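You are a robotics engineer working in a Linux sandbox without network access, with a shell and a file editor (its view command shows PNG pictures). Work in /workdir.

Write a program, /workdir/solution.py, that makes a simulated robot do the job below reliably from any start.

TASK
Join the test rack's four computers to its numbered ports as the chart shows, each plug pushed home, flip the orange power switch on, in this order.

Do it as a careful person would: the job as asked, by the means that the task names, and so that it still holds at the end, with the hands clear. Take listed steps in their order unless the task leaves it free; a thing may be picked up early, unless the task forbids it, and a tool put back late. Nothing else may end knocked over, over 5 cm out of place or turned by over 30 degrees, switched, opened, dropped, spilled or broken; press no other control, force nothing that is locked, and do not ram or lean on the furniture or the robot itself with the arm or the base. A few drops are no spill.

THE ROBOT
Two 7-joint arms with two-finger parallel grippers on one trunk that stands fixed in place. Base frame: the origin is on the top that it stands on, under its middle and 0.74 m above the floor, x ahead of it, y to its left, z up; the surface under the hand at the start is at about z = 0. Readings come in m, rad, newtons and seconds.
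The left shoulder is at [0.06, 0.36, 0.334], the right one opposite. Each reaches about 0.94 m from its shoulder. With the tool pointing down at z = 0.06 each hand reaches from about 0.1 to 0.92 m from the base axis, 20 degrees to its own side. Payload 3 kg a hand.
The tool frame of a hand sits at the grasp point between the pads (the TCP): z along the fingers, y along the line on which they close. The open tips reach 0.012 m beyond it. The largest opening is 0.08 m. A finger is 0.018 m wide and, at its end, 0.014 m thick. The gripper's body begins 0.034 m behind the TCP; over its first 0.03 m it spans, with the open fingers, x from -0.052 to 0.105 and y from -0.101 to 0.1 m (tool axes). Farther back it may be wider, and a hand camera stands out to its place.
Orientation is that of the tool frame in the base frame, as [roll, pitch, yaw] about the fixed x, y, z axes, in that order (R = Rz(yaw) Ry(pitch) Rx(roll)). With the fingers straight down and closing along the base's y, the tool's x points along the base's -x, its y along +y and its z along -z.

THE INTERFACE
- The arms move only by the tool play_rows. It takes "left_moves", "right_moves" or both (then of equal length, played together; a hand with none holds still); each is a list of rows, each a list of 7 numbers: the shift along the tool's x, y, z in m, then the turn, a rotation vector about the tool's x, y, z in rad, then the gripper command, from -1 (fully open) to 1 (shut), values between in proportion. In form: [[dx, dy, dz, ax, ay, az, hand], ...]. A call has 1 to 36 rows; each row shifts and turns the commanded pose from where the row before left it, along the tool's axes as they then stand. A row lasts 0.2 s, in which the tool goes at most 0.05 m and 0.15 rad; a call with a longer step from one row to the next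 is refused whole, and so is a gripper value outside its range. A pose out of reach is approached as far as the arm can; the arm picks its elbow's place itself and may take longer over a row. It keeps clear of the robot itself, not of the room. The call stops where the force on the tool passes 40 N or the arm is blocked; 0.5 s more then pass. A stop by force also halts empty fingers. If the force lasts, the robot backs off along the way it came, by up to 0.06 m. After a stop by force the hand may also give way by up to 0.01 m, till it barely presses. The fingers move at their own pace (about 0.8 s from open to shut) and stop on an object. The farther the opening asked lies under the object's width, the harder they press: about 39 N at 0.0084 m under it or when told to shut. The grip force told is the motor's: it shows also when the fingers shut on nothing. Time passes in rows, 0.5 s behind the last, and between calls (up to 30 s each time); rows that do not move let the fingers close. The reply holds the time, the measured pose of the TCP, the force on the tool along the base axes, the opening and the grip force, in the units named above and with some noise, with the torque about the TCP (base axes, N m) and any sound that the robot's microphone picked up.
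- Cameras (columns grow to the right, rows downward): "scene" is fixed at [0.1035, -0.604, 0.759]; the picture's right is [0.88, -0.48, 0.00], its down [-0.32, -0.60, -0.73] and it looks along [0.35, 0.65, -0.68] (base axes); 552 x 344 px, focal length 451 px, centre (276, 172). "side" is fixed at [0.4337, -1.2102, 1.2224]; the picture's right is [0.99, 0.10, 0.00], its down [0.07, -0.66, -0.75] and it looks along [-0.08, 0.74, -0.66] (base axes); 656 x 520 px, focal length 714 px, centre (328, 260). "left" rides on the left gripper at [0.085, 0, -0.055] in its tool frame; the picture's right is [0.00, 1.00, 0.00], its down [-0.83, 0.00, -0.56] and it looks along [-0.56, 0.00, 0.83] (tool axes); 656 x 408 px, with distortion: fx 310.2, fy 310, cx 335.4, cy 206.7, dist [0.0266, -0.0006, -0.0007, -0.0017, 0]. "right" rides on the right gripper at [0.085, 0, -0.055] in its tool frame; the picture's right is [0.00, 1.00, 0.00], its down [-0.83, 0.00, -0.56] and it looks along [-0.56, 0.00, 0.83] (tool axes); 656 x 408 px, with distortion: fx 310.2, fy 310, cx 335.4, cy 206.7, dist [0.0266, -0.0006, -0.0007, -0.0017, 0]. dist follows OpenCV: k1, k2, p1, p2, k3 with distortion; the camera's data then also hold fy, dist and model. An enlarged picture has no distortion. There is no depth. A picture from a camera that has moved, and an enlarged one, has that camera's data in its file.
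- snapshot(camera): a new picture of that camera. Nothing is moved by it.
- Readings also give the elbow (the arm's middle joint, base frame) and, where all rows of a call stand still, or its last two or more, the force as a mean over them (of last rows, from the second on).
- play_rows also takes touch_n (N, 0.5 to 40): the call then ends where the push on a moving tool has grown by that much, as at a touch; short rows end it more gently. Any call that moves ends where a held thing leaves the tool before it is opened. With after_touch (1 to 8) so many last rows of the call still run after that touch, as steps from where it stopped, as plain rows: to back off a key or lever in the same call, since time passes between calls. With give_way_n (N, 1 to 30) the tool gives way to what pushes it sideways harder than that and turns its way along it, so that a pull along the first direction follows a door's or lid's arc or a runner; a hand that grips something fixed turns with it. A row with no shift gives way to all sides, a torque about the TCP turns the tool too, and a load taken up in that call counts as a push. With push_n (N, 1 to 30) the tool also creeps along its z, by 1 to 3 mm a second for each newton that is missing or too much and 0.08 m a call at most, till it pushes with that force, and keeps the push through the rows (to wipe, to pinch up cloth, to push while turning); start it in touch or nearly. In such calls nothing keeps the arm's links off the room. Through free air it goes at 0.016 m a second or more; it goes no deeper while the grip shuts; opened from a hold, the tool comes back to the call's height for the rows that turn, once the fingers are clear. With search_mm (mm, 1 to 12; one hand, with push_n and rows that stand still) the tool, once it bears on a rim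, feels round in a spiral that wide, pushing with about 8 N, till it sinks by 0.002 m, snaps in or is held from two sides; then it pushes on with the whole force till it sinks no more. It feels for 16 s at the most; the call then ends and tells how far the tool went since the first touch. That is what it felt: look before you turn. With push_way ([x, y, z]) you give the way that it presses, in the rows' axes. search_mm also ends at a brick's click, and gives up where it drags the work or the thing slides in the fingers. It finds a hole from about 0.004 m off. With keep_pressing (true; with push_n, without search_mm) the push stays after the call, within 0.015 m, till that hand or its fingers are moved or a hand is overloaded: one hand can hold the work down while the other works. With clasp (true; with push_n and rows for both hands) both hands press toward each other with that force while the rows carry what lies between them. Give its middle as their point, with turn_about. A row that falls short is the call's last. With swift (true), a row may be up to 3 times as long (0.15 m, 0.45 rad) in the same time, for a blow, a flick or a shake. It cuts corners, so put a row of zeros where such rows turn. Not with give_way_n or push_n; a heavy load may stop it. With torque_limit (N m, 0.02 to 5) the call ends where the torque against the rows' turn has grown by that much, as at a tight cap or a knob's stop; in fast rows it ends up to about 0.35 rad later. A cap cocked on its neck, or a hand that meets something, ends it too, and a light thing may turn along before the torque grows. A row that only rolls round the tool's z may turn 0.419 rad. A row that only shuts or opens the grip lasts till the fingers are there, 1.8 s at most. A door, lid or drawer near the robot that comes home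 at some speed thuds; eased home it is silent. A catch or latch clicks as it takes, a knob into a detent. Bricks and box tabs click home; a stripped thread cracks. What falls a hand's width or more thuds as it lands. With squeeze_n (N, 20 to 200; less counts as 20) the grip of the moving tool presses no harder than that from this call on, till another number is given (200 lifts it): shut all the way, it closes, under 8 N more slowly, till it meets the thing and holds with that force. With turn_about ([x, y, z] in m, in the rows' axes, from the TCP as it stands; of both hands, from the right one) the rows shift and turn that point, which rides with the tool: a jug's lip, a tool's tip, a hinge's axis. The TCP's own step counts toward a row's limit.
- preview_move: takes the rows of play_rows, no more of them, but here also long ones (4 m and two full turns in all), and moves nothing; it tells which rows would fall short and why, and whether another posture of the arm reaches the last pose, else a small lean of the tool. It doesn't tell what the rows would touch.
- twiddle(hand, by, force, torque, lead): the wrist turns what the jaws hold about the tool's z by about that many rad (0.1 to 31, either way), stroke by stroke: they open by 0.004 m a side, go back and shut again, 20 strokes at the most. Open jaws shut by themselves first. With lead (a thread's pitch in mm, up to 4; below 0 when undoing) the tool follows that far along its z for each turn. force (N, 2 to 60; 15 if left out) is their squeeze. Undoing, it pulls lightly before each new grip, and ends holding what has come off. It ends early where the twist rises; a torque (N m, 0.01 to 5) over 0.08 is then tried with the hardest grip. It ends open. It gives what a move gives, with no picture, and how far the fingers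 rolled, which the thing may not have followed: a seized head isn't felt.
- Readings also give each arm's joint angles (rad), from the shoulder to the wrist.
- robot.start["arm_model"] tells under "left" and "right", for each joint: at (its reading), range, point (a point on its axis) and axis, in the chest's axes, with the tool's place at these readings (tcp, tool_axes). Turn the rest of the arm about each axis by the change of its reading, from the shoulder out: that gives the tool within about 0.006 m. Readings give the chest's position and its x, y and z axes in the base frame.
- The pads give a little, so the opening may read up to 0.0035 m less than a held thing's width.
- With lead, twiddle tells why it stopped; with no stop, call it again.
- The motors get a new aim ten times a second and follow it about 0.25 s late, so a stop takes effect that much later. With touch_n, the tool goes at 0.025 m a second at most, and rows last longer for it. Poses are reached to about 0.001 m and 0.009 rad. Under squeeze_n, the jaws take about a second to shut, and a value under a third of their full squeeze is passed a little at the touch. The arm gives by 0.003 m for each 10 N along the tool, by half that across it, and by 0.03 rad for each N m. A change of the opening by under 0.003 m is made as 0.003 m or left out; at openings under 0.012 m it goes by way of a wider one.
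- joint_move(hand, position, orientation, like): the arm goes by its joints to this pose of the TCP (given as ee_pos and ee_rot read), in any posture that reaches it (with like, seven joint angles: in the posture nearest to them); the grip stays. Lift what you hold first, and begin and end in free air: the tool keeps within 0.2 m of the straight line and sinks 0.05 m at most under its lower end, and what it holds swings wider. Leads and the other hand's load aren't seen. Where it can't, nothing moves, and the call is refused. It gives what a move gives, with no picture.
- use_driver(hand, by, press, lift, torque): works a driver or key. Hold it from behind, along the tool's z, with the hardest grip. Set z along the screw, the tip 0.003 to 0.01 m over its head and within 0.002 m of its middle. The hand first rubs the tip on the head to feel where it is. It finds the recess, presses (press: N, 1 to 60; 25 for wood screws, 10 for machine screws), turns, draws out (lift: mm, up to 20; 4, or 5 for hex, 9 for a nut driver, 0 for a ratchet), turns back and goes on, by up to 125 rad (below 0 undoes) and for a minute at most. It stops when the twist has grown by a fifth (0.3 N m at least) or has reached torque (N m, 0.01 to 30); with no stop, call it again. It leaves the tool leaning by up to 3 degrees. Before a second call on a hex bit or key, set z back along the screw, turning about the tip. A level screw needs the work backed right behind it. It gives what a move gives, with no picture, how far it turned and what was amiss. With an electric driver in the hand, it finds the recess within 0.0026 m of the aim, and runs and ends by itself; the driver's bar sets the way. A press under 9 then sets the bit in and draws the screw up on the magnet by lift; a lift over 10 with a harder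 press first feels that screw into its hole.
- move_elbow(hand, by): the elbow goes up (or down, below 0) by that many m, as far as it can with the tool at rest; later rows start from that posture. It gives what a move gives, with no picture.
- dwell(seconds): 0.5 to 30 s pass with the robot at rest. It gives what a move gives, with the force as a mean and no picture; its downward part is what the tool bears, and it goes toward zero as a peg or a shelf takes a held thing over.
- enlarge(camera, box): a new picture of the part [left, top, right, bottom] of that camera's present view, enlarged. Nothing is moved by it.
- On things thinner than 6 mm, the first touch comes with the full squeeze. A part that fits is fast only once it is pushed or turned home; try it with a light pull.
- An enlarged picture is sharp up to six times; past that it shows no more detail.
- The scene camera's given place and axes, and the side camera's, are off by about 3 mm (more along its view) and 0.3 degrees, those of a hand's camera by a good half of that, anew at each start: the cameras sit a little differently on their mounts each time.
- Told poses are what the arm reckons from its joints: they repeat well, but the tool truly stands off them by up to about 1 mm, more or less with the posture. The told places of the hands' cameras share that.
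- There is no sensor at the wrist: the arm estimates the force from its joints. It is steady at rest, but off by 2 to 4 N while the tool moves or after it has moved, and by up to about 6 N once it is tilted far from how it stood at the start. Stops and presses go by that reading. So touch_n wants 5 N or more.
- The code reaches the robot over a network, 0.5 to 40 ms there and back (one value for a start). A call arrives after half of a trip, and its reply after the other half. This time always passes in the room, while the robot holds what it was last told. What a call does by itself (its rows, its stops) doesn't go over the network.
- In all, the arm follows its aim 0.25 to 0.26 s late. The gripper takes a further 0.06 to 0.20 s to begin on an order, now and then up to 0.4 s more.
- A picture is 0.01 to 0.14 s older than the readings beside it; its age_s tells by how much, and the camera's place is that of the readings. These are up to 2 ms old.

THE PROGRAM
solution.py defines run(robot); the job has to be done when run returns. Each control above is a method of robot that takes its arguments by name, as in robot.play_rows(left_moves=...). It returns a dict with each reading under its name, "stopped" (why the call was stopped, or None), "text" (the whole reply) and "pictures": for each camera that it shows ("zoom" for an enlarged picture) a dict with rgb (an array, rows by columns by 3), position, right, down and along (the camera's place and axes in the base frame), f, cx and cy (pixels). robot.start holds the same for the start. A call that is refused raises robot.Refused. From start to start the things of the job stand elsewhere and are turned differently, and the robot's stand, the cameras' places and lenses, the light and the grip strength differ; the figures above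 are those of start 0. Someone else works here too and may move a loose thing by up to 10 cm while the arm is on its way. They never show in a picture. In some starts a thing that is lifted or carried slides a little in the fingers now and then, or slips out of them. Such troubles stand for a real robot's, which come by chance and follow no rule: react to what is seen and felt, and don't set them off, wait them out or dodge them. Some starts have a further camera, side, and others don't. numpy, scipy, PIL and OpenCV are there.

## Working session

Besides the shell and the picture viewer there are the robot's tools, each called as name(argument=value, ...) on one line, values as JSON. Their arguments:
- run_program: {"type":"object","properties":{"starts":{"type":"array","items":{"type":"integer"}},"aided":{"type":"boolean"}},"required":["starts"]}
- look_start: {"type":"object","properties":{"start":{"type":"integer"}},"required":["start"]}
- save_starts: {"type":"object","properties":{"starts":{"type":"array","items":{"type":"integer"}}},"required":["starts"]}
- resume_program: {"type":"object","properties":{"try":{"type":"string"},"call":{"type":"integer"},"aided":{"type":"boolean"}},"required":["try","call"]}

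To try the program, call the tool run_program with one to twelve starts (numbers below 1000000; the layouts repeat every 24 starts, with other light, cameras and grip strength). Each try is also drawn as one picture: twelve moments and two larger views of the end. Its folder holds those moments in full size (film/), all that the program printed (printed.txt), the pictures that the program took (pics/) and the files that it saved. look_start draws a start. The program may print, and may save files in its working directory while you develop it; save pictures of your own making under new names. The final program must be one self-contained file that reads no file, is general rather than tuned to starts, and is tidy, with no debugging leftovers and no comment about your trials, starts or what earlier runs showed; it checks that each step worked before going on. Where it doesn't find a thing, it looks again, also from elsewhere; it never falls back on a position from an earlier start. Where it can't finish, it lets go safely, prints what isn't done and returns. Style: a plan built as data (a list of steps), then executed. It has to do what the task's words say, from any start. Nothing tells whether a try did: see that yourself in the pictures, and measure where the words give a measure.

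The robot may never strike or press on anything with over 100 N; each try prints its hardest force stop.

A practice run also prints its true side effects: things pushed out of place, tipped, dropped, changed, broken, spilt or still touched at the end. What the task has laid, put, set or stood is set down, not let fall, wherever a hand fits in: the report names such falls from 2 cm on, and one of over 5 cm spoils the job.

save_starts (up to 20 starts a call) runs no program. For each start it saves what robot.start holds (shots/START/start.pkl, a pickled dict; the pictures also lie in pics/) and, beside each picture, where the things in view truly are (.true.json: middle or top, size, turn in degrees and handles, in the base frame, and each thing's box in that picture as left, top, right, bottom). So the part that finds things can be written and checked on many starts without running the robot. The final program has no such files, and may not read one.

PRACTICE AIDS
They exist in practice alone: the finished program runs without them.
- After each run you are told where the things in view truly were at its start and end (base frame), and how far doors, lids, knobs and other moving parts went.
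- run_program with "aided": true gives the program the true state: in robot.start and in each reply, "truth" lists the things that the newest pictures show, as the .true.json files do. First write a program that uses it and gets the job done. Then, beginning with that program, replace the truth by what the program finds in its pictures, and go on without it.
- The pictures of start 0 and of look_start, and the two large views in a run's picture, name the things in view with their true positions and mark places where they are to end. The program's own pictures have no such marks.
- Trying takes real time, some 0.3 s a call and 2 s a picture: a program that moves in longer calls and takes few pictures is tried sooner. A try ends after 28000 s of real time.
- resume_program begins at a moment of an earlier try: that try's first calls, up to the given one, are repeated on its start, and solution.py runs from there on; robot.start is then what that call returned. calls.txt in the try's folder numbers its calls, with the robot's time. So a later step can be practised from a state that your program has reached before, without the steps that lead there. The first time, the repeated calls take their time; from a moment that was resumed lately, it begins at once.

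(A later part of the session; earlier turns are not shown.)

View /workdir/tmp/a.png

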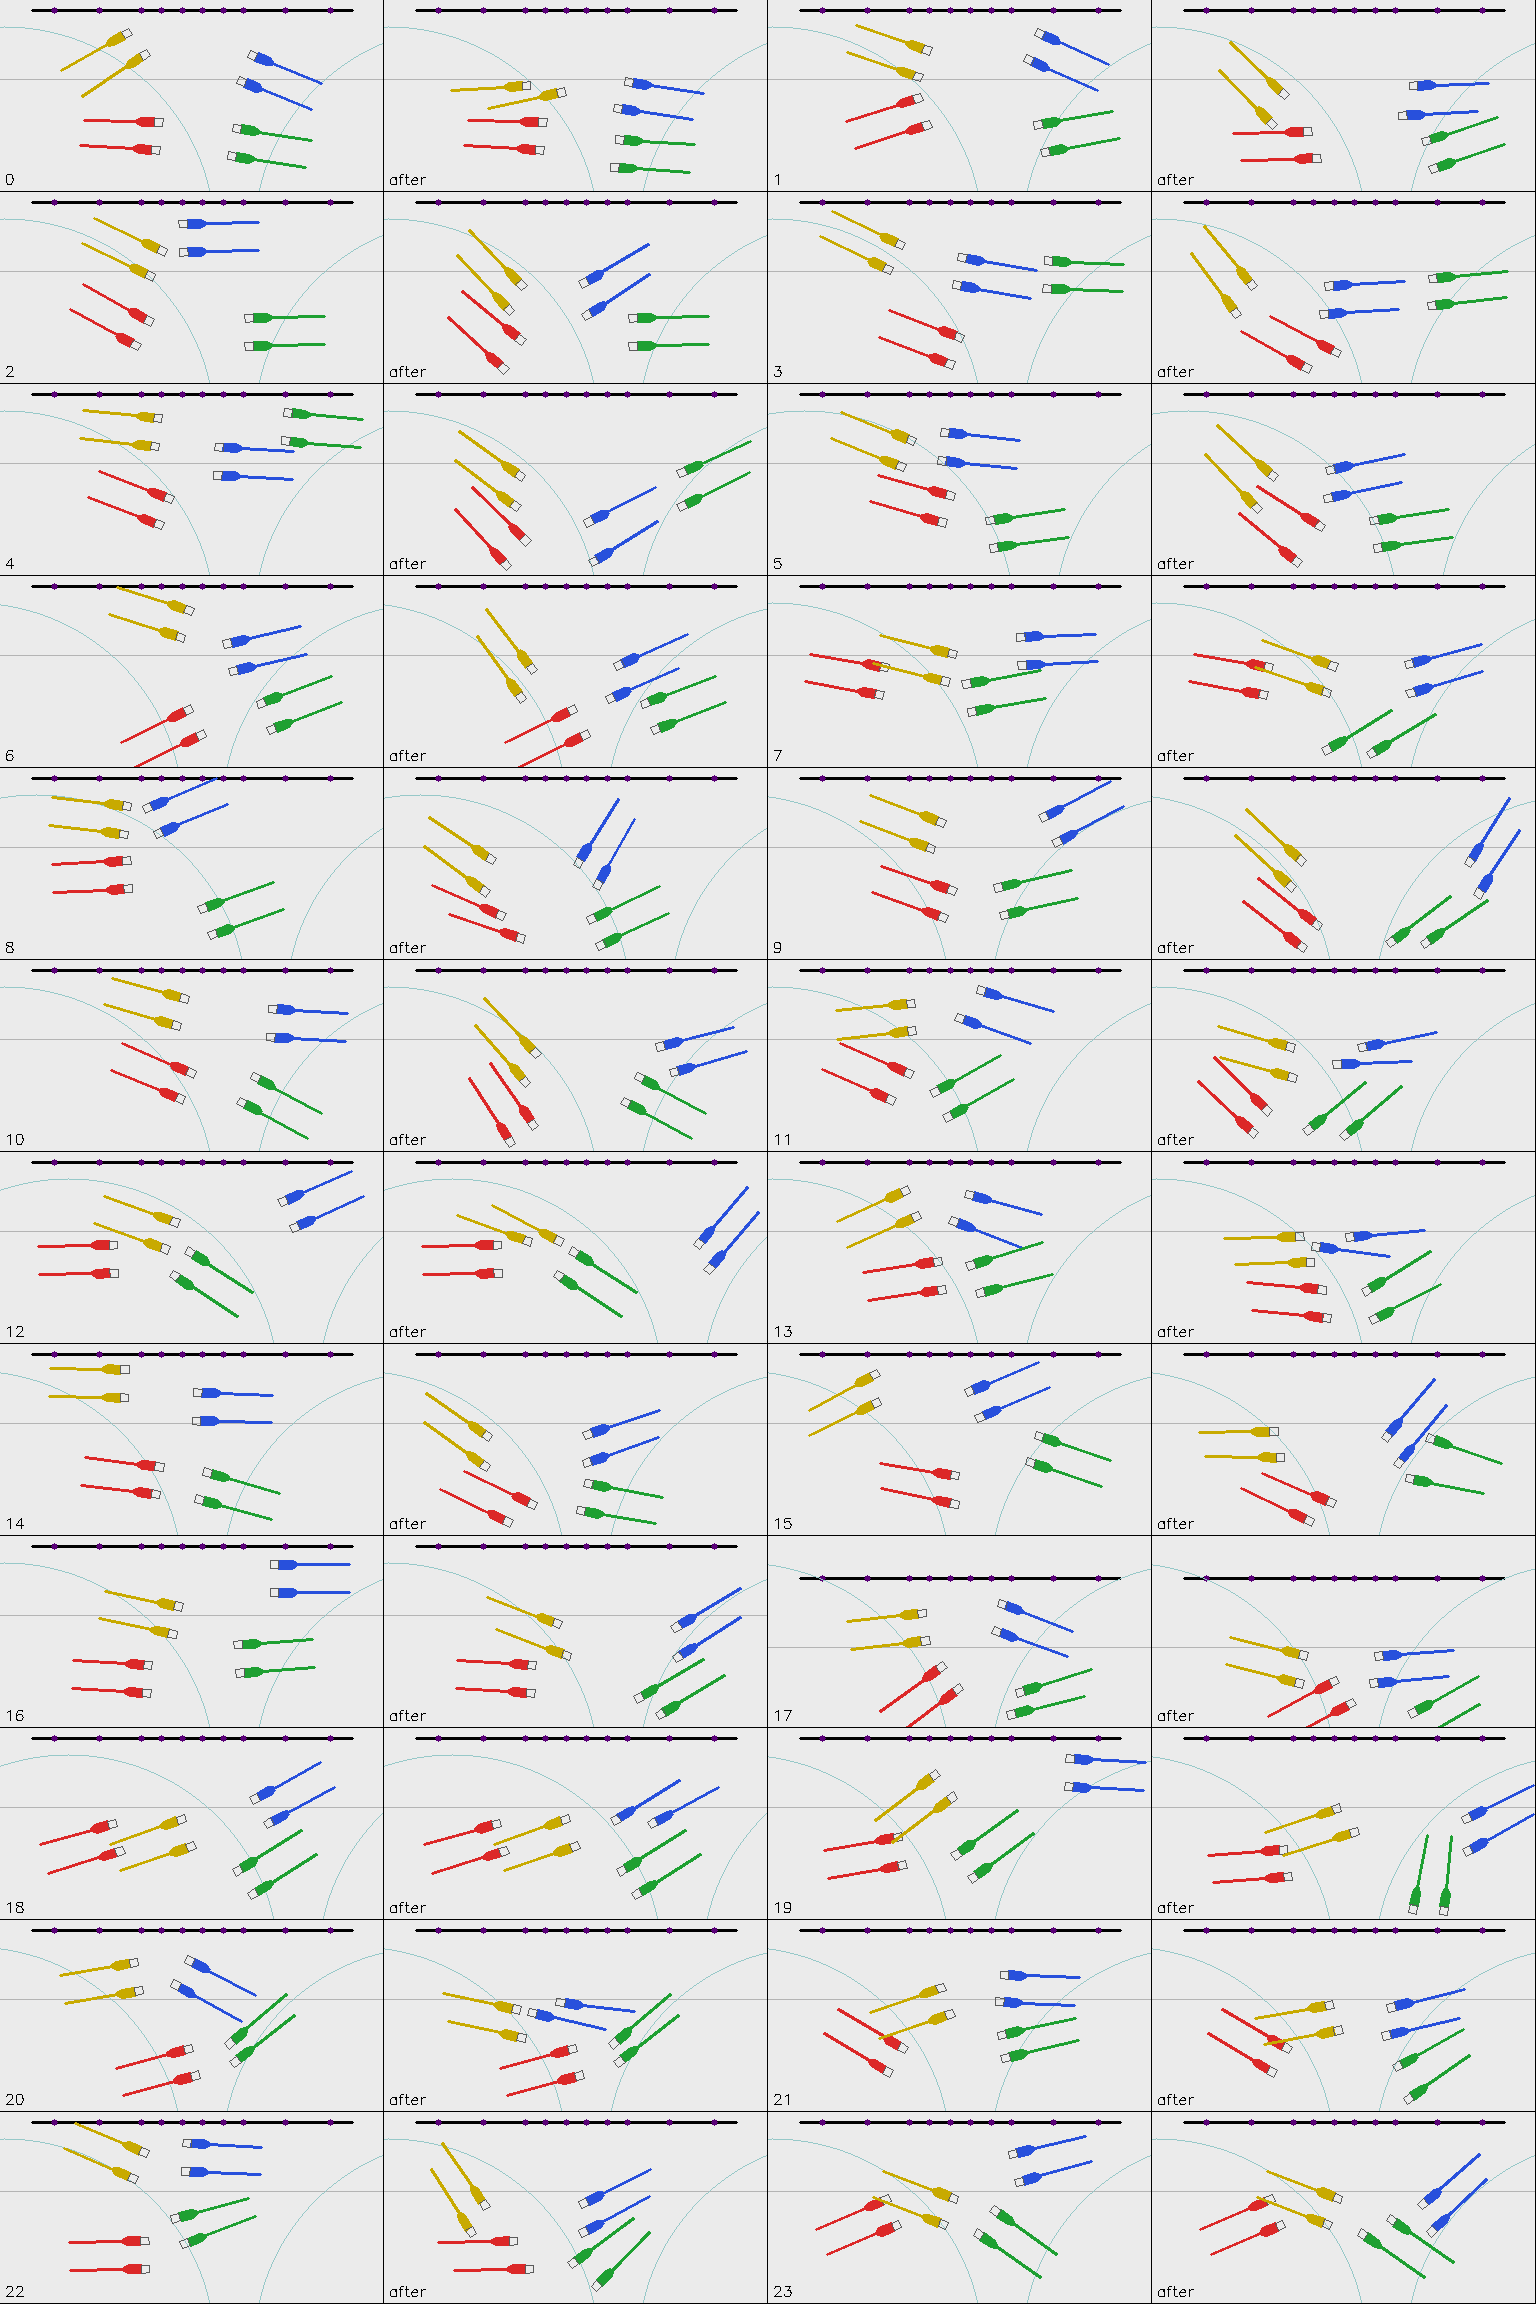

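```bash
cd /workdir && ls src dev && wc -l src/* && cat src/a_head.py src/b_arm.py
```

```text
dev:
build.sh
cam.py
e1.py
e10.py
e11.py
e12.py
e13.py
e14.py
e15.py
e16.py
e17.py
e18.py
e19.py
e2.py
e20.py
e3.py
e4.py
e5.py
e6.py
e7.py
e8.py
e9.py
ed.py
f1.py
firsts.py
flow_all.sh
k1.py
k2.py
kin.py
layouts.py
lg.sh
lib0.py
lib1.py
load.py
log.py
m1.py
m2.py
m3.py
m4.py
m5.py
mkexp.py
mont.py
rec.py
sum.py
t_cal.py
t_carry.py
t_det.py
t_flow.py
t_gold.py
t_head.py
t_lay.py
t_pitch.py
t_pitch2.py
t_plan.py
t_plug.py
t_swing.py
top.py
vm.py

src:
a_head.py
b_arm.py
c_view.py
d_rack.py
e_plug.py
f_room.py
f_tidy.py
g_job.py
  113 src/a_head.py
  242 src/b_arm.py
  112 src/c_view.py
  159 src/d_rack.py
  203 src/e_plug.py
  108 src/f_room.py
  149 src/f_tidy.py
  533 src/g_job.py
 1619 total
"""Patch a test rack's computers to its ports as the chart shows, then switch it on."""
import re
from dataclasses import dataclass, field, replace
from functools import lru_cache
from itertools import combinations, product

import cv2
import numpy as np
from scipy.optimize import least_squares, linear_sum_assignment, minimize
from scipy.spatial.transform import Rotation

UP = np.array([0.0, 0.0, 1.0])
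NOWHERE = np.full((1, 3), 10.0)

# The rack: jacks along its face (left is positive), their height and their frame.
JACK_SIDEWAYS = np.array([215, 146, 80, 48, 16, -16, -48, -80, -146, -215]) * 1e-3
COMPUTER_JACKS = (0, 1, 8, 9)
PORT_JACKS = (2, 3, 4, 5, 6, 7)
JACK_HEIGHT = 0.048
FRAME_OUTER = (0.0095, 0.0075)
FRAME_INNER = (0.0063, 0.0043)
LABEL_HEIGHT = 0.069
RACK_TOP = 0.084
SWITCH_TOP = 0.095
SWITCH_MIDWAY = 0.03

# The leads: their colours, how far apart their ends may be, how far a plugged-in one stands out,
# and the arc on which a plug swings when it is pushed sideways.
LEAD_HUES = {"red": 0, "yellow": 48, "green": 128, "blue": 222}
LEAD_SPAN = 0.33
LOOP_REACH = 0.235
SWING_RADIUS = 0.17

# A plug, measured from its middle: nose ahead, boot, taper and cable behind.
NOSE_TIP = 0.0235
BOOT_FRONT = 0.0105
BOOT_REAR = -0.0105
TAPER_END = -0.0175
PLUG_TAIL = -0.0235
PLUG_WIDTH = 0.014
PLUG_HEIGHT = 0.012
CONTACTS = np.array([0.0197, 0, 0.004])
CONTACT_PITCH = 0.00102
CONTACT_LENGTH = 0.0043

# The hand, in tool axes.
FINGER_HALF_WIDTH = 0.009
FINGER_THICKNESS = 0.0145
FINGER_TIP = 0.012
HAND_BODY = np.array([[x, y, -0.035] for x in (-0.018, 0.018) for y in np.linspace(-0.101, 0.101, 13)]
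                     + [[x, y, -0.065] for x in (-0.029, 0.029) for y in (-0.102, 0.102)]
                     + [[-0.052, y, z] for y in (-0.032, 0.032) for z in (-0.047, -0.06)]
                     + [[x, y, z] for x, z in ((0.075, -0.047), (0.105, -0.062)) for y in (-0.016, 0.016)])

# Ways of working.
CARRY_HEIGHT = 0.074
STAND_OFF = 0.062
SEATED_DEPTH = 0.0125
HOME_GAP = 0.003
WORK_DEPTHS = (-0.255, -0.115)
PLUG_GAP = 0.004
FLAT_WIDTHS = (0.012, 0.0142)
HARDEST_WAY = 12
ATTEMPTS = 5


class Trouble(Exception):
    """A step did not go as planned; the caller may try another way."""


SETBACKS = (Trouble, ArithmeticError, LookupError, ValueError, cv2.error)


def turn(vector):
    return cv2.Rodrigues(np.asarray(vector, float))[0]


def turn_between(first, second):
    """Rotation vector, in base axes, that takes one orientation to another."""
    return Rotation.from_matrix(second @ first.T).as_rotvec()


def tool_axes(heading, tilt=0.0, roll=0.0):
    """Fingers down, camera behind; tilt leans the fingers ahead, roll lifts the left side."""
    return turn([0, 0, heading]) @ turn([roll, 0, 0]) @ turn([0, -tilt, 0]) @ np.diag([-1.0, 1, -1])


@lru_cache
def finger_points(opening):
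    """Points round both fingers, at their tips and further up, in tool axes."""
    return np.array([[x, side * (opening / 2 + share * out), z]
                     for x in (-FINGER_HALF_WIDTH, FINGER_HALF_WIDTH) for side in (1, -1) for share in (0, 0.5, 1)
                     for out, z in ((FINGER_THICKNESS, FINGER_TIP), (FINGER_THICKNESS, 0), (0.026, -0.03))])


def level(angle):
    return np.array([np.cos(angle), np.sin(angle), 0.0])


def raised(place):
    return np.r_[place[:2], CARRY_HEIGHT]


def wrapped(angle):
    return (angle + np.pi) % (2 * np.pi) - np.pi


def peak_offset(before, peak, after):
    """Place of a sampled maximum between its neighbours."""
    bend = before - 2 * peak + after
    return 0.5 * (before - after) / bend if bend < 0 else 0.0


class Linkage:
    """Kinematics of one arm, and the choice of a roomy posture for a pose."""

    def __init__(self, start, side):
        model = start["arm_model"][side]
        chest, origin = np.array(start["chest axes"]).T, np.array(start["chest position"])
        self.rest = np.array(model["at"])
        self.axes = np.array(model["axis"]) @ chest.T
        self.axes /= np.linalg.norm(self.axes, axis=1)[:, None]
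        self.points = np.array(model["point"]) @ chest.T + origin
        self.tcp = chest @ model["tcp"] + origin
        self.tool = Rotation.from_matrix(chest @ np.array(model["tool_axes"]).T).as_matrix()
        self.low, self.high = np.array(model["range"]).T
        self.sign = 1 if side == "left" else -1
        self.shoulder = self.points[0]
        self.known, self.refused = {}, []

    def forward(self, joints):
        """Place and axes of the tool, the Jacobian, and a point on each joint."""
        axes, points = np.empty((7, 3)), np.empty((7, 3))
        spin, shift = np.eye(3), np.zeros(3)
        for i in range(7):
            axes[i], points[i] = spin @ self.axes[i], spin @ self.points[i] + shift
            spin = spin @ turn(self.axes[i] * (joints[i] - self.rest[i]))
            shift = points[i] - spin @ self.points[i]
        place = spin @ self.tcp + shift
        jacobian = np.vstack([np.cross(axes, place - points).T, 0.3 * axes.T])
        return place, spin @ self.tool, jacobian, points

    def solve(self, joints, place, axes=None, fixed=None):
        """Nearby joints that reach a place, and an orientation if one is given; or None."""
        for _ in range(20):
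            now, now_axes, jacobian, _ = self.forward(joints)
            error = np.r_[place - now, np.zeros(3) if axes is None else 0.3 * turn_between(now_axes, axes)]
            if axes is None:
                jacobian[3:] *= 0.003
            if np.linalg.norm(error) < 3e-4:
                return joints
            if fixed is not None:
                jacobian[:, fixed] = 0
            step = jacobian.T @ np.linalg.solve(jacobian @ jacobian.T + 1e-5 * np.eye(6), error)
            joints = np.clip(joints + step * min(1, 0.5 / abs(step).max()), self.low, self.high)
        return None

    def awkwardness(self, joints):
        """Grows near joint ends, singular, stretched and refused postures, the mast, the bases and the sides."""
        place, axes, jacobian, points = self.forward(joints)
        margin = np.minimum(joints - self.low, self.high - joints)
        share = np.linspace(0, 1, 6)[:, None]
        links = np.vstack([points[3] + share * (points[4] - points[3]), points[2], points[6]])
        hand = place + HAND_BODY @ axes.T
        mast = min(np.hypot(*links[:, :2].T).min(), np.hypot(*hand[:, :2].T).min() + 0.08)
        from_bases = [np.hypot(part[:, 0] - self.shoulder[0], abs(part[:, 1]) - abs(self.shoulder[1])).min()
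                      for part in (hand, links[4:6])]
        outward = (self.sign * links[:, 1]).max() - abs(self.shoulder[1])
        crowding = np.maximum(0, [0.16 - mast, 2 * (0.135 - from_bases[0]), 0.2 - from_bases[1], outward - 0.03,
                                  0.25 * (1.25 - joints[3])])
        return (np.sum(0.05 / (margin + 0.01)) + 0.3 * joints[4] ** 2 + 0.3 * joints[2] ** 2
                + 0.004 / np.linalg.svd(jacobian, compute_uv=False)[-1] + 1000 * crowding @ crowding
                + sum(4 * np.exp(-4 * np.sum((joints - other)[:6] ** 2)) for other in self.refused))

    def avoid(self, joints):
        self.known, self.refused = {}, [*self.refused, joints]

    def postures(self, place, axes):
        """(cost, joints) of the postures that reach a pose."""
        reach, heading = np.arctan2(*(place - self.shoulder)[1::-1]), np.arctan2(-axes[1, 0], -axes[0, 0])
        found = []
        for wrist in np.linspace(-1.2, 1.2, 9):
            last = wrapped(self.sign * (heading - reach) - wrist + 0.8) - 0.8
            seed = np.clip([-self.sign * reach, 0.3, 0, 2.5, wrist, 0.3, last], self.low, self.high)
            found.append(self.solve(seed, place, axes, fixed=4))
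        return [(self.awkwardness(joints), joints) for joints in found if joints is not None]

    def approaches(self, place, axes):
        """(cost, joints) of the postures over a pose from which the tool can go down to it."""
        key = tuple(np.r_[place, axes.ravel()].round(4))
            ways = [(cost, joints, self.solve(joints, place, axes, fixed=4))
                    for cost, joints in self.postures(raised(place), axes)]
            self.known[key] = [(max(cost, self.awkwardness(low)), over) for cost, over, low in ways if low is not None]

    def chain(self, first, last, limit):
        """Cost and postures of the easiest way between two poses that turns the hand the short way round."""
        ways = [(cost + later + 0.1 * np.sum((end - start) ** 2), (start, end))
                for cost, start in self.approaches(*first) if cost < limit for later, end in self.approaches(*last)
                if abs((end - start) @ [1, 0, 1, 0, -1, 0, -1]) < 3.4]
        return min(ways, key=lambda way: way[0], default=(np.inf, None))


class Arm:
    """Moves and pictures of one hand; keeps track of the pose that it was last told."""

    def __init__(self, robot, readings, side):
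        self.robot, self.readings, self.side = robot, readings, side
        self.linkage = Linkage(robot.start, side)
        self.grip, self.latched = -1.0, False
        self.aim_at_present_pose()
        self.camera = Camera(robot.start["pictures"][side], self.place, self.axes, self.opening)

    @property
    def place(self):
        return np.array(self.readings[self.side + "_ee_pos"])

    @property
    def axes(self):
        return Rotation.from_euler("xyz", self.readings[self.side + "_ee_rot"]).as_matrix()

    @property
    def joints(self):
        return np.array(self.readings[self.side + "_joint angles"])

    @property
    def force(self):
        return np.array(self.readings[self.side + "_contact_force"])

    @property
    def opening(self):
        return self.readings[self.side + "_width"]

    def aim_at_present_pose(self):
        self.aim, self.aim_axes = self.place, self.axes

    def call(self, control, **arguments):
        try:
            reply = getattr(self.robot, control)(**arguments)
        except self.robot.Refused as refusal:
            raise Trouble(f"{control} was refused: {refusal}") from None
        self.readings.update(reply)
        for sound in re.findall(r"\b(snap|pop)\b", reply["text"]):
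            self.latched = sound == "snap"
        return reply

    def play(self, rows, **options):
        reply = self.call("play_rows", **{self.side + "_moves": rows}, **options)
        pressed = "push_n" in options
        short = "out of reach" in reply["text"] and not pressed and np.linalg.norm(self.aim - self.place) > 0.003
        if reply["stopped"] or short or pressed:
            self.aim_at_present_pose()
        if short:
            raise Trouble("a move fell short")
        return reply

    def line(self, place, axes=None, step=0.02, **options):
        """Straight move of the tool; returns the reply."""
        axes = self.aim_axes if axes is None else axes
        shift, spin = place - self.aim, self.aim_axes.T @ turn_between(self.aim_axes, axes)
        count = int(np.ceil(max(np.linalg.norm(shift) / step, np.linalg.norm(spin) / 0.08, 1)))
        count = min(count, 36)
        rows = [[*((self.aim_axes @ turn(spin * i / count)).T @ shift / count).tolist(),
                 *(spin / count).tolist(), self.grip] for i in range(count)]
        self.aim, self.aim_axes = np.array(place), axes
        return self.play(rows, **options)

    def lower(self, place, axes=None):
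        """Go down gently, but no further than to a touch; tells whether the tool got there."""
        self.line(place, axes, step=0.004, touch_n=7)
        return self.place[2] < place[2] + 0.003

    def rest(self, rows=1, **options):
        return self.play([[0.0] * 6 + [self.grip]] * rows, **options)

    def set_opening(self, width):
        grip = float(1 - width / 0.04)
        if grip != self.grip:
            self.grip = grip
            self.rest()

    def travel(self, place, axes, room, slack=0.12, like=None):
        """Move by the joints into a roomy posture, the hand clear of the room and near the straight way."""
        near, weight = (self.joints, 0.05) if like is None else (like, 1.0)
        options = sorted(self.linkage.postures(place, axes),
                         key=lambda item: item[0] + weight * np.sum((item[1] - near) ** 2))
        for _, joints in options[:6]:
            stations = self.stations(self.joints, joints, room, slack)
            if stations is None:
                continue
            goals = [self.linkage.forward(station)[:2] for station in stations[:-1]] + [(place, axes)]
            try:
                stopped = any(self.joint_move(station, *goal)["stopped"] for station, goal in zip(stations, goals))
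            except Trouble:
                continue
            if stopped:
                self.aim_at_present_pose()
                raise Trouble("the arm was stopped on its way")
            return
        raise Trouble("the arm finds no way to that pose")

    def joint_move(self, joints, place, axes):
        try:
            reply = self.call("joint_move", hand=self.side, position=place.tolist(), like=joints.tolist(),
                              orientation=Rotation.from_matrix(axes).as_euler("xyz").tolist())
        except Trouble:
            self.linkage.avoid(joints)
            raise
        self.aim, self.aim_axes = np.array(place), axes
        return reply

    def stations(self, first, last, room, slack, depth=0):
        """Postures between which plain joint moves are safe; None if none are found."""
        shares = np.linspace(0, 1, 9 + 2 * int(4 * abs(last - first).max()))[:, None]
        way = first + shares * (last - first)
        poses = [self.linkage.forward(joints)[:2] for joints in way]
        places = np.array([place for place, _ in poses])
        clear, low = np.transpose([(room.clearance(*pose, self.opening), pose[0][2]) for pose in poses])
        crowded = np.array([self.linkage.awkwardness(joints) for joints in way])
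        straight = places[0] + shares * (places[-1] - places[0])
        if (clear.min() > min(0.012, clear[0] - 0.002, clear[-1] - 0.002)
                and low.min() > min(low[0], low[-1]) - slack / 4
                and crowded.max() < max(crowded[0], crowded[-1]) + 1.5
                and np.linalg.norm(places - straight, axis=1).max() < slack):
            return [last]
        if depth == 4:
            return None
        half = len(way) // 2
        place = straight[half] + UP * min(slack / 4, 0.1 * abs(last - first).max())
        axes = turn(turn_between(poses[0][1], poses[-1][1]) / 2) @ poses[0][1]
        middles = [self.linkage.solve(way[half], place, wanted) for wanted in (axes, None)]
        for middle in sorted((joints for joints in middles if joints is not None), key=self.linkage.awkwardness):
            before = self.stations(first, middle, room, slack, depth + 1)
            after = before and self.stations(middle, last, room, slack, depth + 1)
            if after:
                return before + after
        return None

    def view(self, picture=None):
        return self.camera.view(self.place, self.axes, picture)

    def look(self):
        return self.view(self.call("snapshot", camera=self.side)["pictures"][self.side])

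    def look_closer(self, point, width):
        """Enlarged picture, so many pixels wide, round a point of the room."""
        whole = self.view()
        size = np.array(whole.rgb.shape[1::-1])
        half = size * width / size[0] / 2
        middle = np.clip(whole.pixels(point), half, size - half)
        box = [int(edge) for edge in (*(middle - half), *(middle + half))]
        return self.view(self.call("enlarge", camera=self.side, box=box)["pictures"]["zoom"])
```

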